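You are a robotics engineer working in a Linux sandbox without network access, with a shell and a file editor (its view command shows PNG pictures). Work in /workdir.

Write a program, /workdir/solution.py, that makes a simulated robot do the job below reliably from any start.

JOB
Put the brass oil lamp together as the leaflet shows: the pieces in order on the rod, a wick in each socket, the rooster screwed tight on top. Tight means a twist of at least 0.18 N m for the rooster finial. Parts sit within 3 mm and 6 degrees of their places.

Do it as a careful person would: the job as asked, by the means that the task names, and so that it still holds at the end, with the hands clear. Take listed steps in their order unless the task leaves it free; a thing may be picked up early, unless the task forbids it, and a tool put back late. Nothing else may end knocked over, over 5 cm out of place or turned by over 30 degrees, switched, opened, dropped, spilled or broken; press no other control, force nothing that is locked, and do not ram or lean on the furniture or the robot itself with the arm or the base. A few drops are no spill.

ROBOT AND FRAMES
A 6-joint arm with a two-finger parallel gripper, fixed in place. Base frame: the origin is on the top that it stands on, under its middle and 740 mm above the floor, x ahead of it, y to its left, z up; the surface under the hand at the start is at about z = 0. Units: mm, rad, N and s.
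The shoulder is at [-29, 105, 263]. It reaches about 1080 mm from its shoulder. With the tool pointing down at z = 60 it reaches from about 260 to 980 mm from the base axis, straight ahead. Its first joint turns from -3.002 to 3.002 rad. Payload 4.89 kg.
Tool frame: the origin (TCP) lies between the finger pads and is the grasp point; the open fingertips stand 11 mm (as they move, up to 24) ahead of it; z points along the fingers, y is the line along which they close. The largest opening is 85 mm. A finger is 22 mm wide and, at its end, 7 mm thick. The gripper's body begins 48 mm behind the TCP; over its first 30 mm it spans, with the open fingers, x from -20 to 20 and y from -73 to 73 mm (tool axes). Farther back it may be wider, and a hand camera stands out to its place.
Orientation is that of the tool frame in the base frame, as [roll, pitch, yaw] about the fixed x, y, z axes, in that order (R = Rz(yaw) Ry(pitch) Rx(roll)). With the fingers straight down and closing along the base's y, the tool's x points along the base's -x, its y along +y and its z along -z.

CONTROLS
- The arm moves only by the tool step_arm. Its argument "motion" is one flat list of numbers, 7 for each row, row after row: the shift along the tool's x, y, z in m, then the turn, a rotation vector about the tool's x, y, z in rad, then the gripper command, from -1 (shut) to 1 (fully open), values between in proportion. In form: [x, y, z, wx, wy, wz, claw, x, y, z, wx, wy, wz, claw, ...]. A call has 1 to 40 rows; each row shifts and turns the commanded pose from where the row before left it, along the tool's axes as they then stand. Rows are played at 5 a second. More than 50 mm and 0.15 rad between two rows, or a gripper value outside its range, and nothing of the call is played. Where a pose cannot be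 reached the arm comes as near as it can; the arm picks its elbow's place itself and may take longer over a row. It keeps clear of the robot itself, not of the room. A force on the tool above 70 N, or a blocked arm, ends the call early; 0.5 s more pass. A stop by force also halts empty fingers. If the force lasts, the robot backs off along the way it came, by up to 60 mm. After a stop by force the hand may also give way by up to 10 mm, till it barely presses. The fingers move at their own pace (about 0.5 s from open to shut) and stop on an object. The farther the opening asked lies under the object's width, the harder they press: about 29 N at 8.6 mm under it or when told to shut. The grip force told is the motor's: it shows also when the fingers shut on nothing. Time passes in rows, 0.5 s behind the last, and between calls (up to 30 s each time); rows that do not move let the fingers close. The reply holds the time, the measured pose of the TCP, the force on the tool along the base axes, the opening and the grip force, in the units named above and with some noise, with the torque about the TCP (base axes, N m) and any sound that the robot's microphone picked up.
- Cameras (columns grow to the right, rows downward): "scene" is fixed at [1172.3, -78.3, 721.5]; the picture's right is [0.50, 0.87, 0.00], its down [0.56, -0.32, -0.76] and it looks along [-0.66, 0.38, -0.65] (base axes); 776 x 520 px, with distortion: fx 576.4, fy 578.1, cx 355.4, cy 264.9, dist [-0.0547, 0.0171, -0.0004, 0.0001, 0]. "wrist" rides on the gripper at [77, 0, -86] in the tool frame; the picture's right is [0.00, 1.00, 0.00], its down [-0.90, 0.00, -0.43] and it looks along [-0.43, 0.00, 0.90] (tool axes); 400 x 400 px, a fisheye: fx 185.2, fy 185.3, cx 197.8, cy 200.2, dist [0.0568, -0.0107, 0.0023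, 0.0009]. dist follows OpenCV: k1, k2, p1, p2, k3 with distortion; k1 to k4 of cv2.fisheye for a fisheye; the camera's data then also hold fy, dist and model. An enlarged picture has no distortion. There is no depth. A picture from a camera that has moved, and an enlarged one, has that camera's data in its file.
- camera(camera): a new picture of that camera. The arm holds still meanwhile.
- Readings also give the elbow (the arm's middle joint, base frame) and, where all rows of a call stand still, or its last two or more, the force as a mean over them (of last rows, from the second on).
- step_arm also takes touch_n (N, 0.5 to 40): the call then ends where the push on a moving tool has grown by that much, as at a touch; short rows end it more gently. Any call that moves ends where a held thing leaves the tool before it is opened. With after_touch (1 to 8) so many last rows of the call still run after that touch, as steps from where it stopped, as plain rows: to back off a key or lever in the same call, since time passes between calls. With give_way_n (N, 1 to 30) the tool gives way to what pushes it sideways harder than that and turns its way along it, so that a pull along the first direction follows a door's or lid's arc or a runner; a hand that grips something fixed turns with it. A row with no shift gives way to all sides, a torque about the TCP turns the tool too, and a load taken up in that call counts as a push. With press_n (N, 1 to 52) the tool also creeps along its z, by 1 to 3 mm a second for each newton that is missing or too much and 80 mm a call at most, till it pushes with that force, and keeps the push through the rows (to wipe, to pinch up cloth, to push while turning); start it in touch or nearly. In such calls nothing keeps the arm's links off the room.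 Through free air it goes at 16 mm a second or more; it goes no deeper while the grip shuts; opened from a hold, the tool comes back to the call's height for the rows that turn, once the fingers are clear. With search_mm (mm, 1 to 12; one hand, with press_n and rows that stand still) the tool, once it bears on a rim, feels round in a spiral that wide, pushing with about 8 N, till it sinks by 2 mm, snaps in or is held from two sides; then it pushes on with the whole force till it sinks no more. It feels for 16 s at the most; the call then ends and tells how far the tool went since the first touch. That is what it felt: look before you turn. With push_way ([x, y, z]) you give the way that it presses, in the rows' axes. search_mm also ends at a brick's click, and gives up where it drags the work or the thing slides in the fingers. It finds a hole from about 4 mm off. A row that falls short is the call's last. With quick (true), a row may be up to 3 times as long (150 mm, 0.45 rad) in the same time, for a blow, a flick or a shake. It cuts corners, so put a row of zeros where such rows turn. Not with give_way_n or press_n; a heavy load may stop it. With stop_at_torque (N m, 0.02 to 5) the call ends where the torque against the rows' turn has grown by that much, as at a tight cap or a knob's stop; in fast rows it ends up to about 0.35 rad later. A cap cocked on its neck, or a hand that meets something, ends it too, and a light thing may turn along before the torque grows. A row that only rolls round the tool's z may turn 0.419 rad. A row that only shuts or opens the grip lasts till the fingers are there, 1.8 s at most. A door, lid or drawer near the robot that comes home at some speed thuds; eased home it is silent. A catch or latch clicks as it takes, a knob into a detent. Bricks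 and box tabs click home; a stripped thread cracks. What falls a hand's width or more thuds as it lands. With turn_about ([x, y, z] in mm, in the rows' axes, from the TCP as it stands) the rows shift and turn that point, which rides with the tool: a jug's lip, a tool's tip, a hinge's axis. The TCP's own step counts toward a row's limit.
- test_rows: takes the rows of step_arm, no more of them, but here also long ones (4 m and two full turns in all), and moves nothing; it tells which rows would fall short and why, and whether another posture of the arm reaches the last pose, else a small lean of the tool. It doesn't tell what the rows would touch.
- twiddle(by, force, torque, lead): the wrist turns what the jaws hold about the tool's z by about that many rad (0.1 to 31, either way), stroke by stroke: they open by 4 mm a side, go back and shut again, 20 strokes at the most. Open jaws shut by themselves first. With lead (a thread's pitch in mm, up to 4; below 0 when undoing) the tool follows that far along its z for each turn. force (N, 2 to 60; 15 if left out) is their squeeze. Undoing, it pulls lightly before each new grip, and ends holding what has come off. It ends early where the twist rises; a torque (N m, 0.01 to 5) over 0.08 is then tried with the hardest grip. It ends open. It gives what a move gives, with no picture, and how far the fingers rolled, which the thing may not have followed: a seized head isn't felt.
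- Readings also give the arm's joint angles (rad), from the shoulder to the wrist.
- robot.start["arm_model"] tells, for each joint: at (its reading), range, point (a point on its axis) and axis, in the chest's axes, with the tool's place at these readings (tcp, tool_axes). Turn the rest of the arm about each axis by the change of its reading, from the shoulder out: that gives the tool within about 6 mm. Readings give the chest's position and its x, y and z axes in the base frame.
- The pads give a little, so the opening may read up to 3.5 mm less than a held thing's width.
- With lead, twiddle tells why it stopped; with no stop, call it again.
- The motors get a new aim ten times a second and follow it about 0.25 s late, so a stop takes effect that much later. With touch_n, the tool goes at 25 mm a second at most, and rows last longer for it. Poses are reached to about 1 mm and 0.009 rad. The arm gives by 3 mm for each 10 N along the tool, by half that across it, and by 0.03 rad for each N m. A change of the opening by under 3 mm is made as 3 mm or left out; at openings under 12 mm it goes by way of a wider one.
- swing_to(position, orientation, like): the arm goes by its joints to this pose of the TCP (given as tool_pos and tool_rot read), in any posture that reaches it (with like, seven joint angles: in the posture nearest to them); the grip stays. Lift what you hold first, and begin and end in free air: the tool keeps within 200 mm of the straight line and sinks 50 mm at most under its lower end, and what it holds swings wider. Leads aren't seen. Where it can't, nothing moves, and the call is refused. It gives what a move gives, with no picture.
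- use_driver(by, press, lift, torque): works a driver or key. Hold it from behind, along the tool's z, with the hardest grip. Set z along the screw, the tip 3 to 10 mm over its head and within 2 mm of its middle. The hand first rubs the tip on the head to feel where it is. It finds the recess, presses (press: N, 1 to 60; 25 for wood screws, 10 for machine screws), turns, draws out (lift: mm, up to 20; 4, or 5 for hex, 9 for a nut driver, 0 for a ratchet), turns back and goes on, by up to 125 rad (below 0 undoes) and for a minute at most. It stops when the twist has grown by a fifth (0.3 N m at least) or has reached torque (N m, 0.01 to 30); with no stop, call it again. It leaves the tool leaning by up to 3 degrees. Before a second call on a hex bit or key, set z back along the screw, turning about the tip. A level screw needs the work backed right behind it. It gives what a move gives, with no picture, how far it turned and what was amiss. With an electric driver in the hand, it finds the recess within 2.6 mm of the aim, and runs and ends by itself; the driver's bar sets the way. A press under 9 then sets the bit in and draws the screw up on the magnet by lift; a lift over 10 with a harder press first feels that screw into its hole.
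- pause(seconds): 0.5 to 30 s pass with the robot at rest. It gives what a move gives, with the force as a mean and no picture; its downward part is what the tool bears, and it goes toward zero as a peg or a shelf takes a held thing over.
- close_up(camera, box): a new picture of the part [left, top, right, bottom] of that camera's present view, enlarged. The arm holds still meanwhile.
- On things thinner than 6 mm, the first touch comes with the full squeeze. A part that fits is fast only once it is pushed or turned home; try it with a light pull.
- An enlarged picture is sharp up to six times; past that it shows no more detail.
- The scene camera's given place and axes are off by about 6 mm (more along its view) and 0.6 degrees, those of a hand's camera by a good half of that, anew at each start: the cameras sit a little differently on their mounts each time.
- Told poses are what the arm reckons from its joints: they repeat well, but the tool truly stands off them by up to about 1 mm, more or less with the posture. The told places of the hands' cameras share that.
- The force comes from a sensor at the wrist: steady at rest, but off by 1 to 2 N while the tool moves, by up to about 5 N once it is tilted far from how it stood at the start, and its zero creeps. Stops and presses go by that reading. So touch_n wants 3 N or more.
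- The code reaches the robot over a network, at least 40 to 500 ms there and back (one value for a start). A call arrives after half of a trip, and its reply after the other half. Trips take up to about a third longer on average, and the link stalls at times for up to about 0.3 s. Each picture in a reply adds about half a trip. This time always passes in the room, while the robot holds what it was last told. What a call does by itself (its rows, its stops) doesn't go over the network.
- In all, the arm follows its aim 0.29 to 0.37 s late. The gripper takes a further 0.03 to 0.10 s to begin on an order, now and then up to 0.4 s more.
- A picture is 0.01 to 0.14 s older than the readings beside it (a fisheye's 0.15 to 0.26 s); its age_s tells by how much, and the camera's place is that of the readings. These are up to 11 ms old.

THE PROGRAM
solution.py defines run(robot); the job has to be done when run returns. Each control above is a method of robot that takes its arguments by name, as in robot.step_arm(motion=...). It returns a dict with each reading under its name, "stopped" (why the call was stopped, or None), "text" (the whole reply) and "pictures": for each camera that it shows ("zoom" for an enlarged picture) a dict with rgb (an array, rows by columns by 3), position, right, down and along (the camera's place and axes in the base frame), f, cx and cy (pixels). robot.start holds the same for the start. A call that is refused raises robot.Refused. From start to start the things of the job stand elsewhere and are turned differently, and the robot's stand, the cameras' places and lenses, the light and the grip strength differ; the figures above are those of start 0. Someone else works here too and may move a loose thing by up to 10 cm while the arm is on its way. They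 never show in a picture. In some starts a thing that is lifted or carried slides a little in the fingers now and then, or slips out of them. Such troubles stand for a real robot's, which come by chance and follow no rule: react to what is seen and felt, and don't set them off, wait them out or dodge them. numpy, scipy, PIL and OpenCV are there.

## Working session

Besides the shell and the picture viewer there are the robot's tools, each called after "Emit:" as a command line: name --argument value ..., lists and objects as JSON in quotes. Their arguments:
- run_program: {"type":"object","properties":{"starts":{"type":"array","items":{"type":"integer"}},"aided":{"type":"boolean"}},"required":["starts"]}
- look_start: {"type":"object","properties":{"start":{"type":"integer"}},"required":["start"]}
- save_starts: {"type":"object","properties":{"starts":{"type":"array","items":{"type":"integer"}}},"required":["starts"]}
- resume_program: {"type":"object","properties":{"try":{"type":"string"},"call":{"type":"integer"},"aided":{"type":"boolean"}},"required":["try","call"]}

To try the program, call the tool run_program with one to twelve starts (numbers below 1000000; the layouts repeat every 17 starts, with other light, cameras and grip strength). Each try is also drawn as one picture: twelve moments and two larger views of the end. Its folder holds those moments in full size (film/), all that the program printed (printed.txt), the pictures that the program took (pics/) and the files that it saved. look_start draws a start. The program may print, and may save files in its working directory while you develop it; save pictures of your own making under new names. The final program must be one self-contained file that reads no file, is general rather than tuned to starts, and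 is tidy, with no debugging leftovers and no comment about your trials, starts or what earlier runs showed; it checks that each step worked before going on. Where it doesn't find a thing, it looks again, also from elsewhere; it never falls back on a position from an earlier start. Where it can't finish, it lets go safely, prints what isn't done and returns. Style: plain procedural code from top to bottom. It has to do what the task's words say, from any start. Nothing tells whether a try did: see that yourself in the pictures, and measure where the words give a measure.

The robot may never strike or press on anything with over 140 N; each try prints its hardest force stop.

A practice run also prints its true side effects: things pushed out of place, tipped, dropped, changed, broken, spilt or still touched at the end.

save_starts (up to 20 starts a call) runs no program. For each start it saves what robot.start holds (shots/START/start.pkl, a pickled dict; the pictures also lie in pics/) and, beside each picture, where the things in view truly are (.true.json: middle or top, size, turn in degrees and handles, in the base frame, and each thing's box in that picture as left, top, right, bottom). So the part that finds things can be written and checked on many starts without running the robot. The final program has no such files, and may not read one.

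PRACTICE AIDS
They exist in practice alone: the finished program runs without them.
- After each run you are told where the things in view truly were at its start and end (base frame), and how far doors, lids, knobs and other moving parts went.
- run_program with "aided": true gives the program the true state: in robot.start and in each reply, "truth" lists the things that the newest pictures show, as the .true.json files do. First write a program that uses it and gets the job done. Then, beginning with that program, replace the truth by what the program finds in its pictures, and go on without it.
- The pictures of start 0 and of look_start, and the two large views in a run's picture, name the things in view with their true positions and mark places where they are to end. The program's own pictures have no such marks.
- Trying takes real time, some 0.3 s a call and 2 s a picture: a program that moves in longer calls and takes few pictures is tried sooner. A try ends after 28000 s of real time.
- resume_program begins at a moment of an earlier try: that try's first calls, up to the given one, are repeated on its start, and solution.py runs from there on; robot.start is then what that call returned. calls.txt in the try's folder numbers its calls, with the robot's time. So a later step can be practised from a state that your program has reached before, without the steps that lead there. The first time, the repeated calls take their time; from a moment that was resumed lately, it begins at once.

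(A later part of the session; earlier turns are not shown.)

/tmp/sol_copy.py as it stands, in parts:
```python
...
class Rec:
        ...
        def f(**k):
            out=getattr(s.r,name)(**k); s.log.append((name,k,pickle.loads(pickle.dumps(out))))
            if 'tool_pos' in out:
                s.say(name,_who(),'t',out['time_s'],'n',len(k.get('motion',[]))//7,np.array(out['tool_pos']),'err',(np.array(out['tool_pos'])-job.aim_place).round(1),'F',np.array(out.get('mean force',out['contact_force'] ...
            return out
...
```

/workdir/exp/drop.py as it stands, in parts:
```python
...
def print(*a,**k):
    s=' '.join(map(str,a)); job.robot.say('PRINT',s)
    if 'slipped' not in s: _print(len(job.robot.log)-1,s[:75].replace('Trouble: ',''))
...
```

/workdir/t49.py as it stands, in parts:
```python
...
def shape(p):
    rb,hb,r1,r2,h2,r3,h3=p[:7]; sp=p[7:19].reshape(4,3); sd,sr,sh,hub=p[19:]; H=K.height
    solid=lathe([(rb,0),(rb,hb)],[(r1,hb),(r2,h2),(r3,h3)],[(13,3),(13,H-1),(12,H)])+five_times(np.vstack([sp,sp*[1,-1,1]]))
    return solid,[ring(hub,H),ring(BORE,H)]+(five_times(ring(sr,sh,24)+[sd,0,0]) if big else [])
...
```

```bash
cd /workdir && grep -n "^def " solution.py | wc -l && sed -n '/^def run/,$p' solution.py && grep -n "def .*wick" solution.py
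```

```text
177
def run_rooster_down():
    """Turn the rooster by half turns till it meets the cone bead.  The loose fingers do not push the lamp about."""
    for _ in range(20):
        pose = fork_rooster()
        screw(pose, pose[:3], pose[3] - azimuth_for(1.3), 0.09, stop_at_torque=0.1)
        is_down = job.reply['stopped']
        release_rooster()
        if is_down:
            return
    raise Trouble('the rooster does not come down on the cone bead')


def tighten_rooster():
    """Press on the rooster, which keeps the foot from turning, and turn it by small steps till it is tight."""
    free_force, free_twist = job.force, job.reply['wrist_torque'][2]
    for _ in range(8):
        pose = shifted(fork_rooster(), -4 * UP)
        grip(SHUT)
        if abs(job.width - ROOSTER.grip[0]) > 3:
            grip(WIDE)
            raise Trouble('the rooster is not found between the fingers')
        twists, tight = [0.0] * 6, False
        while not tight and solve_arm(pose[None])[0][0, 5] < 2.6:
            pose = shifted(pose, 0.1 * (job.force - free_force) * [1, 1, 0])
            pose = screw(pose, pose[:3], 0.07 if twists[-1] > 0.12 else 0.2, rest=3)
            twists.append(job.reply['wrist_torque'][2] - free_twist)
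            tight = np.mean(twists[-2:]) > TIGHT or min(twists[-6:]) > FIRM
        release_rooster()
        if tight:
            return move_by(70 * UP)
    raise Trouble('the rooster does not come tight')


# ---------------------------------------------------------------- the job

def begin(robot):
    """Set up what the program knows, from the readings and pictures of the start."""
    job.robot, job.wrist = robot, robot.start['pictures']['wrist']
    note(robot.start)
    job.aim_place, job.aim_axes, job.opening = job.place, job.axes, FULL_OPENING
    job.told_place = job.wrist_place = job.axes.T @ (job.wrist['position'] - job.place)
    job.told_axes = job.wrist_axes = job.axes.T @ camera_axes(job.wrist)
    job.scene_turn = np.eye(3)
    job.casts = {camera: [colour_cast(pic['rgb'])] for camera, pic in robot.start['pictures'].items()}
    job.things, job.rack, job.failed_grips, job.held = [], [], [], None
    job.wall = job.table = np.zeros((2 * MAP_SPAN // MAP_CELL,) * 2, np.uint8)
    job.wall_gap, job.table_middle = np.full(job.wall.shape, 500.0), job.place * [1, 1, 0]
    job.wall_normal, job.wall_front, job.leaflet_front = np.zeros(3), -MAP_SPAN, MAP_SPAN
    job.lamp_kind, job.lamp_yaw, job.loose_kinds = FOOT, 0.0, list(KINDS)
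    job.may_lie = {ROOSTER.name}
    job.lost_at_lamp = job.wicks_in_doubt = job.calibrated = job.foot_moved = False


def lift_hand():
    """Lift the hand high.  An arm that is turned as far as the stand's pole swings a little away from it."""
    far, bearing = to_polar(here())[:2]
    if solve_arm(here()[None])[0][0, 0] < -1.8:
        bearing += 0.12
    slide(np.r_[BASE_AXIS + far * heading(bearing)[:2], 400, here()[3:]])


def look_round():
    """Find the things, and correct both cameras."""
    lift_hand()
    map_room()
    survey()
    job.calibrated = job.calibrated or calibrate_wrist(0.9)
    if not job.calibrated:
        travel(plan_look(lamp())[0][0])
        job.calibrated = calibrate_wrist(0.8)
    if not job.calibrated:
        raise Trouble('the hand camera does not show the finger pads')
    calibrate_scene()


def recover(trouble):
    """Get the hand clear after a step has gone wrong, and look round if something has fallen or seems in the way."""
    at_lamp = any(np.linalg.norm(thing.place[:2] - job.place[:2]) < 110 for thing in listed(job.lamp_kind))
    job.lost_at_lamp = job.lost_at_lamp or at_lamp and job.held is None
    job.wicks_in_doubt |= LARGE_DISH not in job.loose_kinds and (at_lamp or isinstance(trouble, Dropped))
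    if isinstance(trouble, Dropped):
        grip(job.least_width + 17)
    rise = ROD_TOP + 25 - held_at(here()).place[2] if job.held and at_lamp else np.clip(330 - job.place[2], 0, 60)
    move_by(max(rise, 0) * UP, step=10, touch_n=15)
    if isinstance(trouble, NoRoom):
        forget(*(thing for thing in job.things if thing.worth < 0.55 and thing.kind is not job.lamp_kind))
    if isinstance(trouble, (Dropped, NoRoom)):
        survey()
    if job.held:
        put_down()


def attempt(step, *arguments):
    """Do a step, several times if need be; a refused call counts as trouble too.  Tells whether it worked."""
    trouble, job.lost_at_lamp = None, False
    for _ in range(8):
        try:
            if trouble:
                recover(trouble)
            step(*arguments)
            return True
        except (*MISHAPS, job.robot.Refused) as error:
            print(f'Trouble: {error}.')
            trouble = error
    attempt_to_rest(trouble)
    return False


def attempt_to_rest(trouble):
    """Put down what the hand holds, at last right where it is, and take the arm away."""
    for tries_left in (3, 2, 1, 0):
        try:
            if job.held and not tries_left:
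                move_by(-job.place[2] * UP, step=3, touch_n=4)
                let_go()
            recover(trouble)
            return park()
        except (*MISHAPS, job.robot.Refused) as error:
            trouble = error


def steps_of_job():
    pieces = [(f'put the {piece.name} on the rod', mount, piece) for piece in PIECES]
    wicks = [(f'stand a wick in socket {index + 1}', set_wick, index) for index in range(5)]
    checks = [(f'see to the wick in socket {index + 1}', keep_wick, index) for index in range(5)]
    return [('find the parts', look_round), ('make room round the foot', make_room),
            *pieces[:3], *wicks, *pieces[3:5], *checks, *pieces[5:],
            ('start the rooster on the thread', start_rooster), ('screw the rooster down', run_rooster_down),
            ('turn the rooster tight', tighten_rooster), *checks, ('take the hand away', park)]


def run(robot):
    begin(robot)
    steps = steps_of_job()
    for number, (_, *step) in enumerate(steps):
        if not attempt(*step):
            print('Not done: ' + '; '.join(text for text, *_ in steps[number:]) + '.')
            return
    print('The lamp is assembled and the rooster is tight.')
1680:def wick_stands(index):
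1695:def bring_wick(index):
1709:def set_wick(index):
1722:def keep_wick(index):
```

```bash
cd /workdir && sed -n 1676,1735p solution.py && python - <<'E'
import cv2, numpy as np
def tile(paths, name, cols=5, size=380):
    ims=[]
    for p in paths:
        im=cv2.imread(p); h,w=im.shape[:2]; s=size/max(h,w)
        im=cv2.resize(im,None,fx=s,fy=s,interpolation=cv2.INTER_AREA)
        c=np.zeros((size,size,3),np.uint8); c[:im.shape[0],:im.shape[1]]=im[:size,:size]
        cv2.putText(c,p.split('start')[1].replace('/pics/',' '),(4,18),0,0.55,(255,255,255),2); ims.append(c)
    while len(ims)%cols: ims.append(np.zeros_like(ims[0]))
    cv2.imwrite(name,np.vstack([np.hstack(ims[k:k+cols]) for k in range(0,len(ims),cols)]))
tile([f'runs/064_start4074/pics/{n}_zoom.png' for n in (428,437,445,449,452,458,466,469,471,473,475)]+[f'runs/064_start4082/pics/{n}_zoom.png' for n in (463,467,470,477,484,487,489,491,493)],'/tmp/w.png')
tile([f'runs/064_start4079/pics/{n}_scene.png' for n in ('000','002','005','025','044','047')],'/tmp/f.png',cols=3,size=660)
E
sed -n 36,75p runs/064_start4079/calls.txt | tr '\n' ';'
```

```text
            return True
    return False


def wick_stands(index):
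    """Whether the hand camera shows a wick's white tip upright over the socket."""
    socket = socket_place(lamp(), index)
    close_up('wrist', socket + WICK_TIP, 16)
    return tip_share(WICK, socket, np.eye(3)) > 0.7


def look_in_socket(index):
    """Go and see whether a wick stands in the socket."""
    face(socket_options(lamp(), index, WICK.tilts))
    if not locate_dish():
        raise Trouble('the large dish is not seen on the rod')
    return wick_stands(index)


def bring_wick(index):
    """Lower the held wick into a socket and let it go."""
    for _ in range(4):
        tilt, stand = upright_tilt(), lamp()
        poses = choose(socket_options(stand, index, [tilt]), 28, round_socket(stand, index), 'reach the socket')
        travel(poses[0])
        check_held()
        slide(poses[1])
        if locate_dish() and feel_into_socket(upright_pose(socket_place(lamp(), index), poses[0, 3])):
            return let_go()
        move_by(40 * UP, step=8)
    raise Trouble('the wick does not go into its socket')


def set_wick(index):
    """Take a wick from the table and stand it in a socket."""
    if job.lost_at_lamp and look_in_socket(index):
        return
    rooms = np.array([room_at_socket(lamp(), index, [tilt]) for tilt in WICK.tilts])
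    if rooms.max() < -4:
        raise NoRoom('the hand has no room at the socket')
    pick_up(WICK, [tilt for tilt, room in zip(WICK.tilts, rooms) if room > rooms.max() - 6])
    bring_wick(index)
    if not wick_stands(index) and not look_in_socket(index):
        raise Trouble('the wick is not seen in its socket')


def keep_wick(index):
    """After a mishap, see that the socket still has its wick."""
    if job.wicks_in_doubt and not look_in_socket(index):
        set_wick(index)


# ---------------------------------------------------------------- the rooster

def azimuth_for(last_joint):
    """The azimuth in which the upright hand over the rod has its last joint at an angle."""
    return solve_arm(np.r_[lamp().place + ROD_TOP * UP, 0, 0][None])[0][0, 0] + np.pi - last_joint


def screw(pose, centre, angle, step=0.12, **stops):
36 64.8 s camera;37 70.4 s step_arm;38 70.8 s camera;39 71.6 s close_up;40 73.5 s close_up;41 74.9 s close_up;42 76.1 s close_up;43 77.2 s close_up;44 78.7 s close_up;45 80.1 s close_up;46 81.4 s close_up;47 82.5 s close_up;48 83.2 s close_up;49 84.0 s close_up;50 89.7 s step_arm;51 90.2 s close_up;52 92.5 s step_arm;53 93.0 s close_up;54 94.1 s camera;55 99.6 s step_arm;56 100.0 s camera;57 100.8 s close_up;58 102.3 s close_up;59 103.7 s close_up;60 104.9 s close_up;61 106.0 s close_up;62 107.5 s close_up;63 108.9 s close_up;64 110.3 s close_up;65 111.3 s close_up;66 112.1 s close_up;67 112.8 s close_up;68 118.1 s step_arm;69 118.6 s close_up;70 120.8 s step_arm;71 125.7 s step_arm;72 128.0 s step_arm;73 129.8 s step_arm;74 131.4 s step_arm;75 133.1 s step_arm;
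```

View /tmp/w.png

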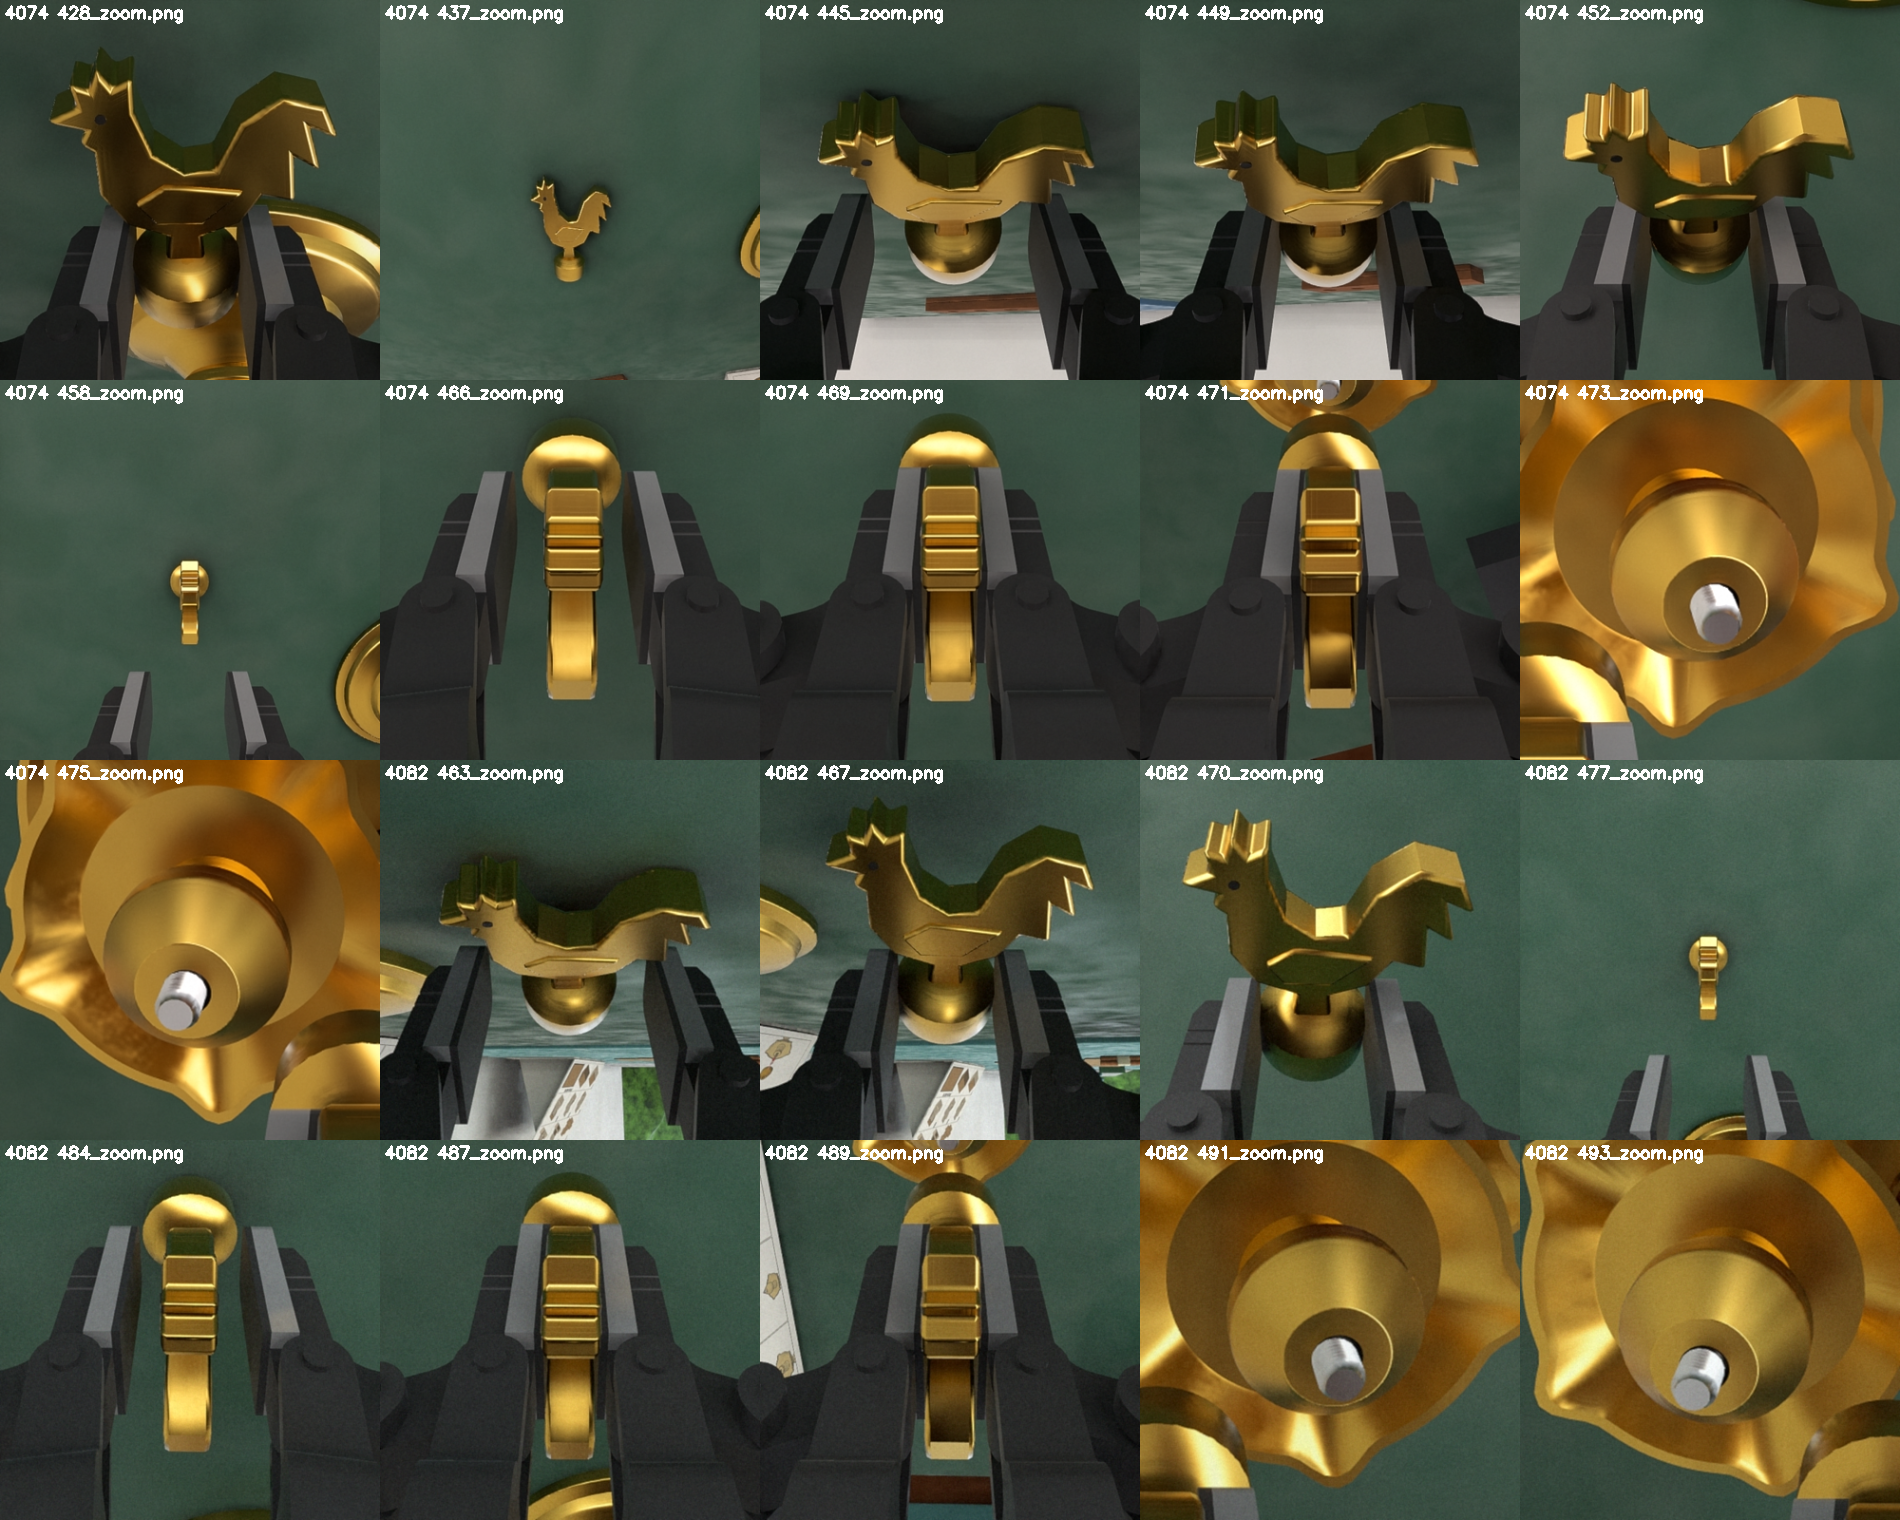

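View /tmp/f.png

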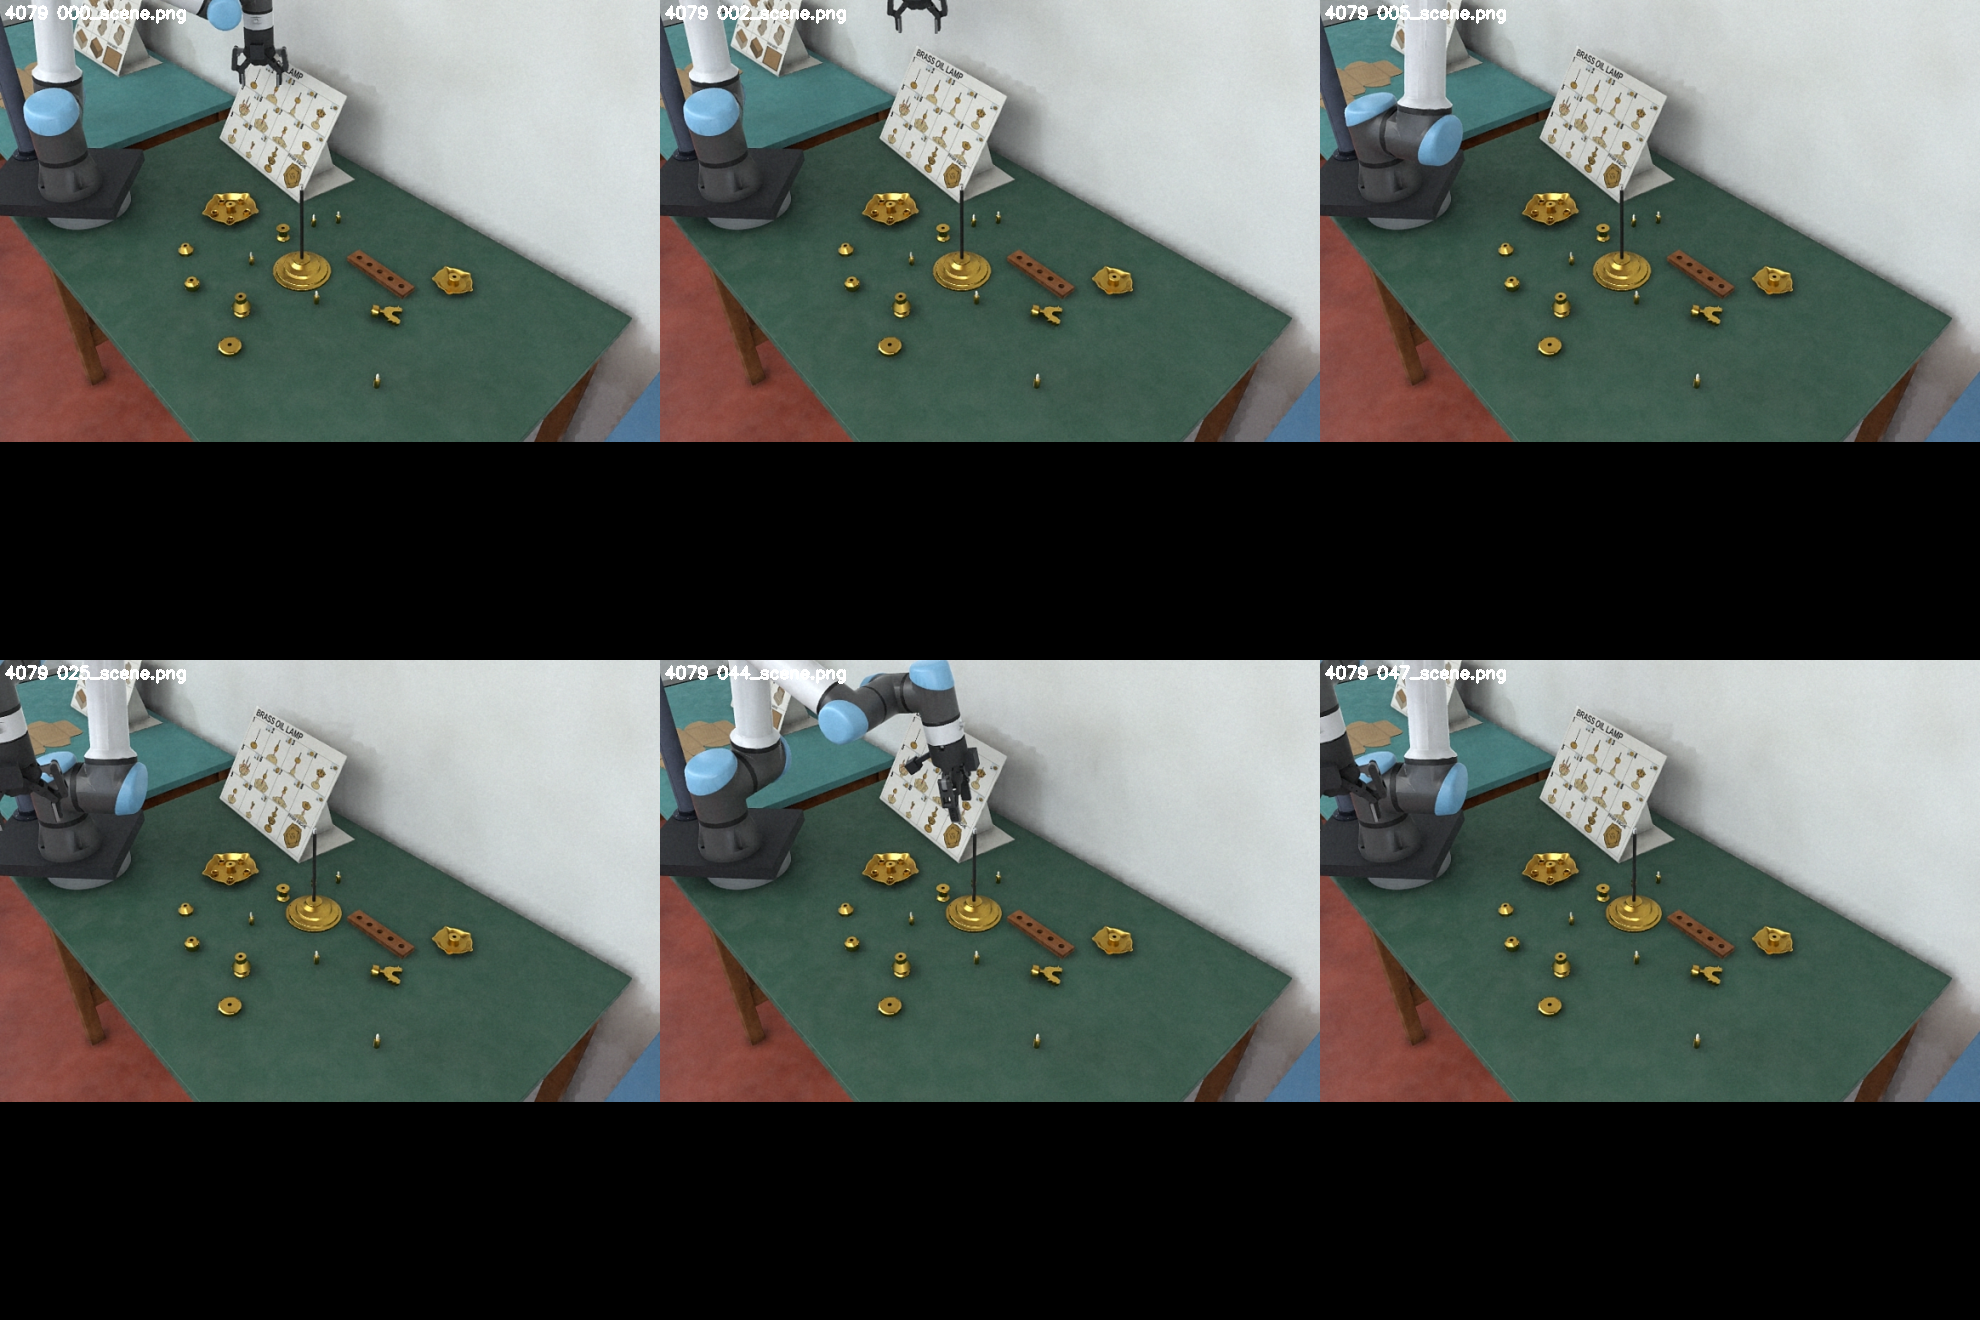

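```bash
cd /workdir && python - <<'E'
import cv2, numpy as np
def tile(paths, name, cols=5, size=330):
    ims=[]
    for p in paths:
        im=cv2.imread(p); h,w=im.shape[:2]; s=size/max(h,w)
        im=cv2.resize(im,None,fx=s,fy=s,interpolation=cv2.INTER_AREA)
        c=np.zeros((size,size,3),np.uint8); c[:im.shape[0],:im.shape[1]]=im[:size,:size]
        cv2.putText(c,p.split('start')[1].replace('/pics/',' '),(4,18),0,0.55,(255,255,255),2); ims.append(c)
    while len(ims)%cols: ims.append(np.zeros_like(ims[0]))
    cv2.imwrite(name,np.vstack([np.hstack(ims[k:k+cols]) for k in range(0,len(ims),cols)]))
tile([f'runs/064_start4074/pics/{n}_zoom.png' for n in (183,214,240,266,292, 309,311,312,340,342)]+[f'runs/064_start4082/pics/{n}_zoom.png' for n in (199,226,253,280,306, 324,326,327,357,359)],'/tmp/w.png')
import glob,json
for s in (4075,):
    print(' '.join(sorted(p.split('/')[-1][:-4] for p in glob.glob(f'runs/064_start{s}/pics/*.png'))[:90]))
E
sed -n 75,150p runs/064_start4075/calls.txt | tr '\n' ';'
```

```text
000_scene 000_wrist 002_scene 004_scene 005_zoom 006_zoom 007_zoom 008_zoom 009_zoom 010_zoom 012_zoom 013_zoom 014_zoom 015_zoom 018_zoom 020_zoom 021_scene 023_scene 024_zoom 025_zoom 026_zoom 027_zoom 028_zoom 029_zoom 031_zoom 032_zoom 033_zoom 036_zoom 045_zoom 049_zoom 052_zoom 054_zoom 056_zoom 057_zoom 071_zoom 074_zoom 083_zoom 086_zoom 089_zoom 091_zoom 093_zoom 094_zoom 107_zoom 110_zoom 120_scene 121_zoom 122_zoom 123_zoom 124_zoom 125_zoom 126_zoom 127_zoom 128_zoom 131_zoom 139_zoom 142_zoom 145_zoom 147_zoom 149_zoom 150_zoom 162_zoom 164_zoom 172_zoom 176_zoom 179_zoom 182_zoom 191_zoom 194_zoom 202_zoom 205_zoom 209_zoom 211_zoom 220_zoom 222_zoom 230_zoom 233_zoom 235_zoom 237_zoom 246_zoom 248_zoom 256_zoom 259_zoom 261_zoom 263_zoom 272_zoom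 274_scene 275_zoom 276_zoom 277_zoom 278_zoom
75 118.7 s step_arm;76 118.9 s close_up;77 120.9 s step_arm;78 121.1 s close_up;79 121.3 s close_up;80 124.0 s step_arm;81 125.5 s step_arm;82 126.8 s step_arm;83 128.2 s step_arm;84 130.6 s step_arm;85 137.1 s step_arm;86 138.9 s step_arm;87 140.3 s step_arm;88 142.2 s step_arm;89 142.4 s close_up;90 146.5 s step_arm;91 146.7 s close_up;92 148.4 s step_arm;93 153.0 s step_arm;94 154.9 s step_arm;95 156.5 s step_arm;96 157.7 s step_arm;97 161.3 s step_arm;98 165.0 s step_arm;99 165.2 s camera;100 165.6 s close_up;101 166.5 s close_up;102 167.3 s close_up;103 168.2 s close_up;104 169.1 s close_up;105 169.9 s close_up;106 170.9 s close_up;107 171.2 s close_up;108 175.1 s step_arm;109 175.2 s close_up;110 177.1 s step_arm;111 181.7 s step_arm;112 183.6 s step_arm;113 185.1 s step_arm;114 186.5 s step_arm;115 187.8 s step_arm;116 188.0 s close_up;117 189.6 s step_arm;118 191.3 s step_arm;119 191.5 s close_up;120 195.4 s step_arm;121 195.6 s close_up;122 197.7 s step_arm;123 197.9 s close_up;124 200.0 s step_arm;125 200.1 s close_up;126 200.4 s close_up;127 203.1 s step_arm;128 204.6 s step_arm;129 206.0 s step_arm;130 207.3 s step_arm;131 209.7 s step_arm;132 215.9 s step_arm;133 217.3 s step_arm;134 218.8 s step_arm;135 220.7 s step_arm;136 220.9 s close_up;137 226.9 s step_arm;138 227.0 s close_up;139 229.0 s step_arm;140 233.6 s step_arm;141 235.5 s step_arm;142 237.1 s step_arm;143 238.4 s step_arm;144 239.8 s step_arm;145 240.0 s close_up;146 241.5 s step_arm;147 243.3 s step_arm;148 243.4 s close_up;149 252.4 s step_arm;150 254.2 s step_arm;
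```

View /tmp/w.png

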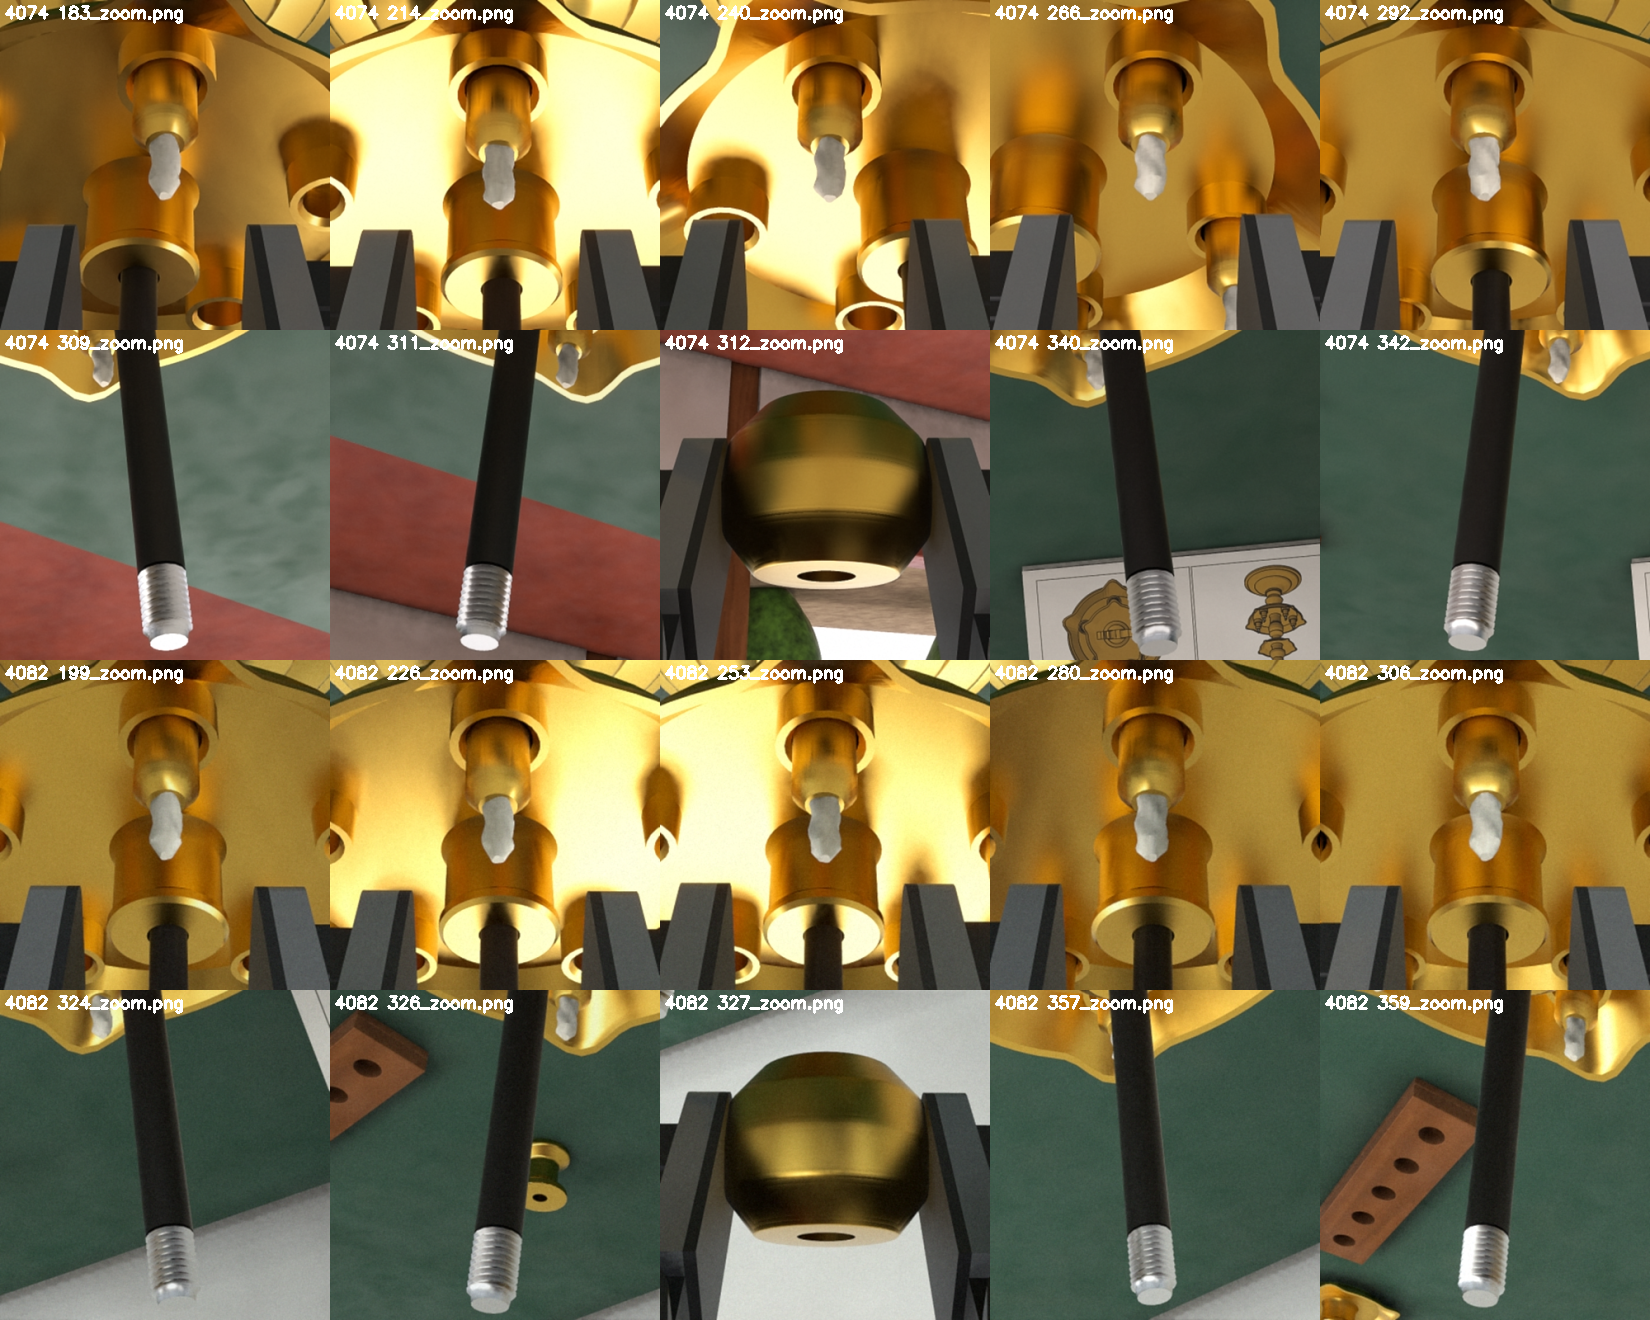

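```bash
cd /workdir && python - <<'E'
import cv2, numpy as np
ims=[]
for n in ('023_scene','110_zoom','120_scene','131_zoom'):
    im=cv2.imread(f'runs/064_start4075/pics/{n}.png'); s=520/im.shape[0]
    im=cv2.resize(im,None,fx=s,fy=s,interpolation=cv2.INTER_AREA)
    c=np.zeros((520,800,3),np.uint8); c[:,:min(800,im.shape[1])]=im[:520,:800]
    cv2.putText(c,n,(4,18),0,0.6,(255,255,255),2); ims.append(c)
cv2.imwrite('/tmp/t.png',np.vstack([np.hstack(ims[:2]),np.hstack(ims[2:])]))
E
for d in runs/064_*; do cmp -s $d/solution.py solution.py && echo -n "$(basename $d) same: "; tr '\n' ' ' < $d/printed.txt; echo; done
```

```text
064_start4072 same: The lamp is assembled and the rooster is tight. 
064_start4073 same: The lamp is assembled and the rooster is tight. 
064_start4074 same: The lamp is assembled and the rooster is tight. 
064_start4075 same: Trouble: the hand met something on its way down to the large dish. Trouble: the cone bead has slipped out of the fingers. The lamp is assembled and the rooster is tight. 
064_start4076 same: Trouble: the rooster has slipped out of the fingers. The lamp is assembled and the rooster is tight. 
064_start4077 same: Trouble: the tall baluster is not between the open fingers. Trouble: the cone bead has slipped out of the fingers. The lamp is assembled and the rooster is tight. 
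064_start4078 same: The lamp is assembled and the rooster is tight. 
064_start4079 same: The lamp is assembled and the rooster is tight. 
064_start4080 same: Trouble: the cone bead is not between the open fingers. The lamp is assembled and the rooster is tight. 
064_start4081 same: The lamp is assembled and the rooster is tight. 
064_start4082 same: Trouble: the large dish has slipped out of the fingers. The lamp is assembled and the rooster is tight. 
064_start4083 same: Trouble: the cone bead has slipped out of the fingers. The lamp is assembled and the rooster is tight. 
```

View /tmp/t.png

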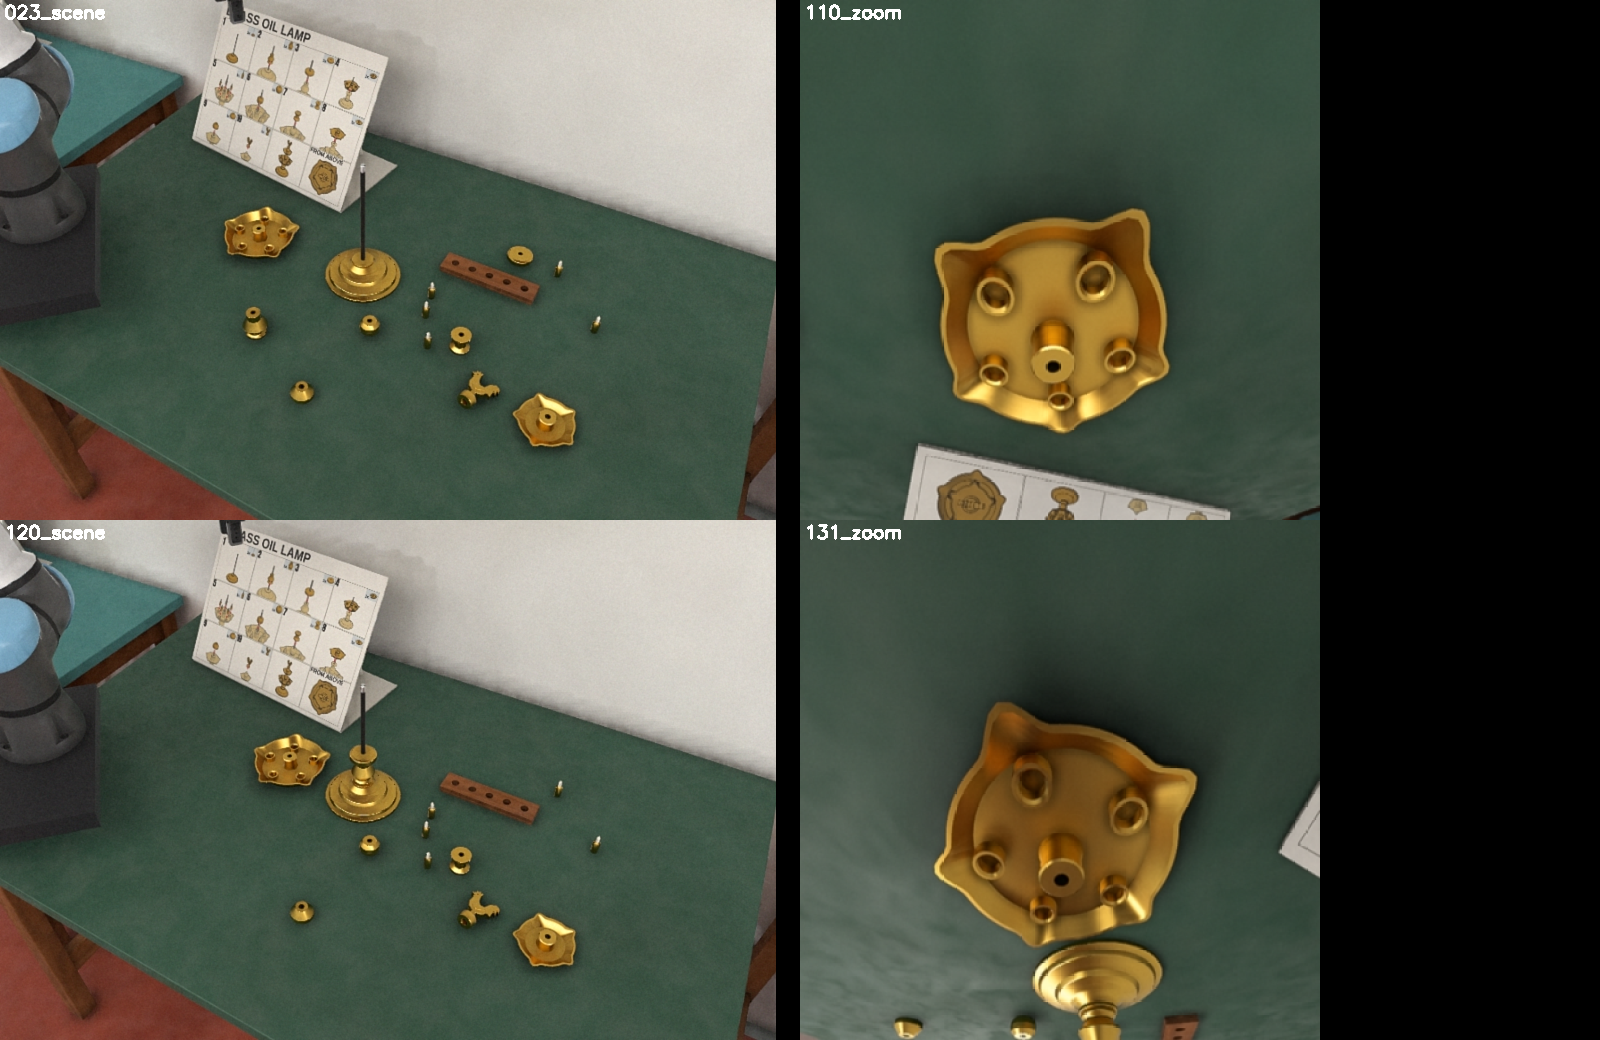

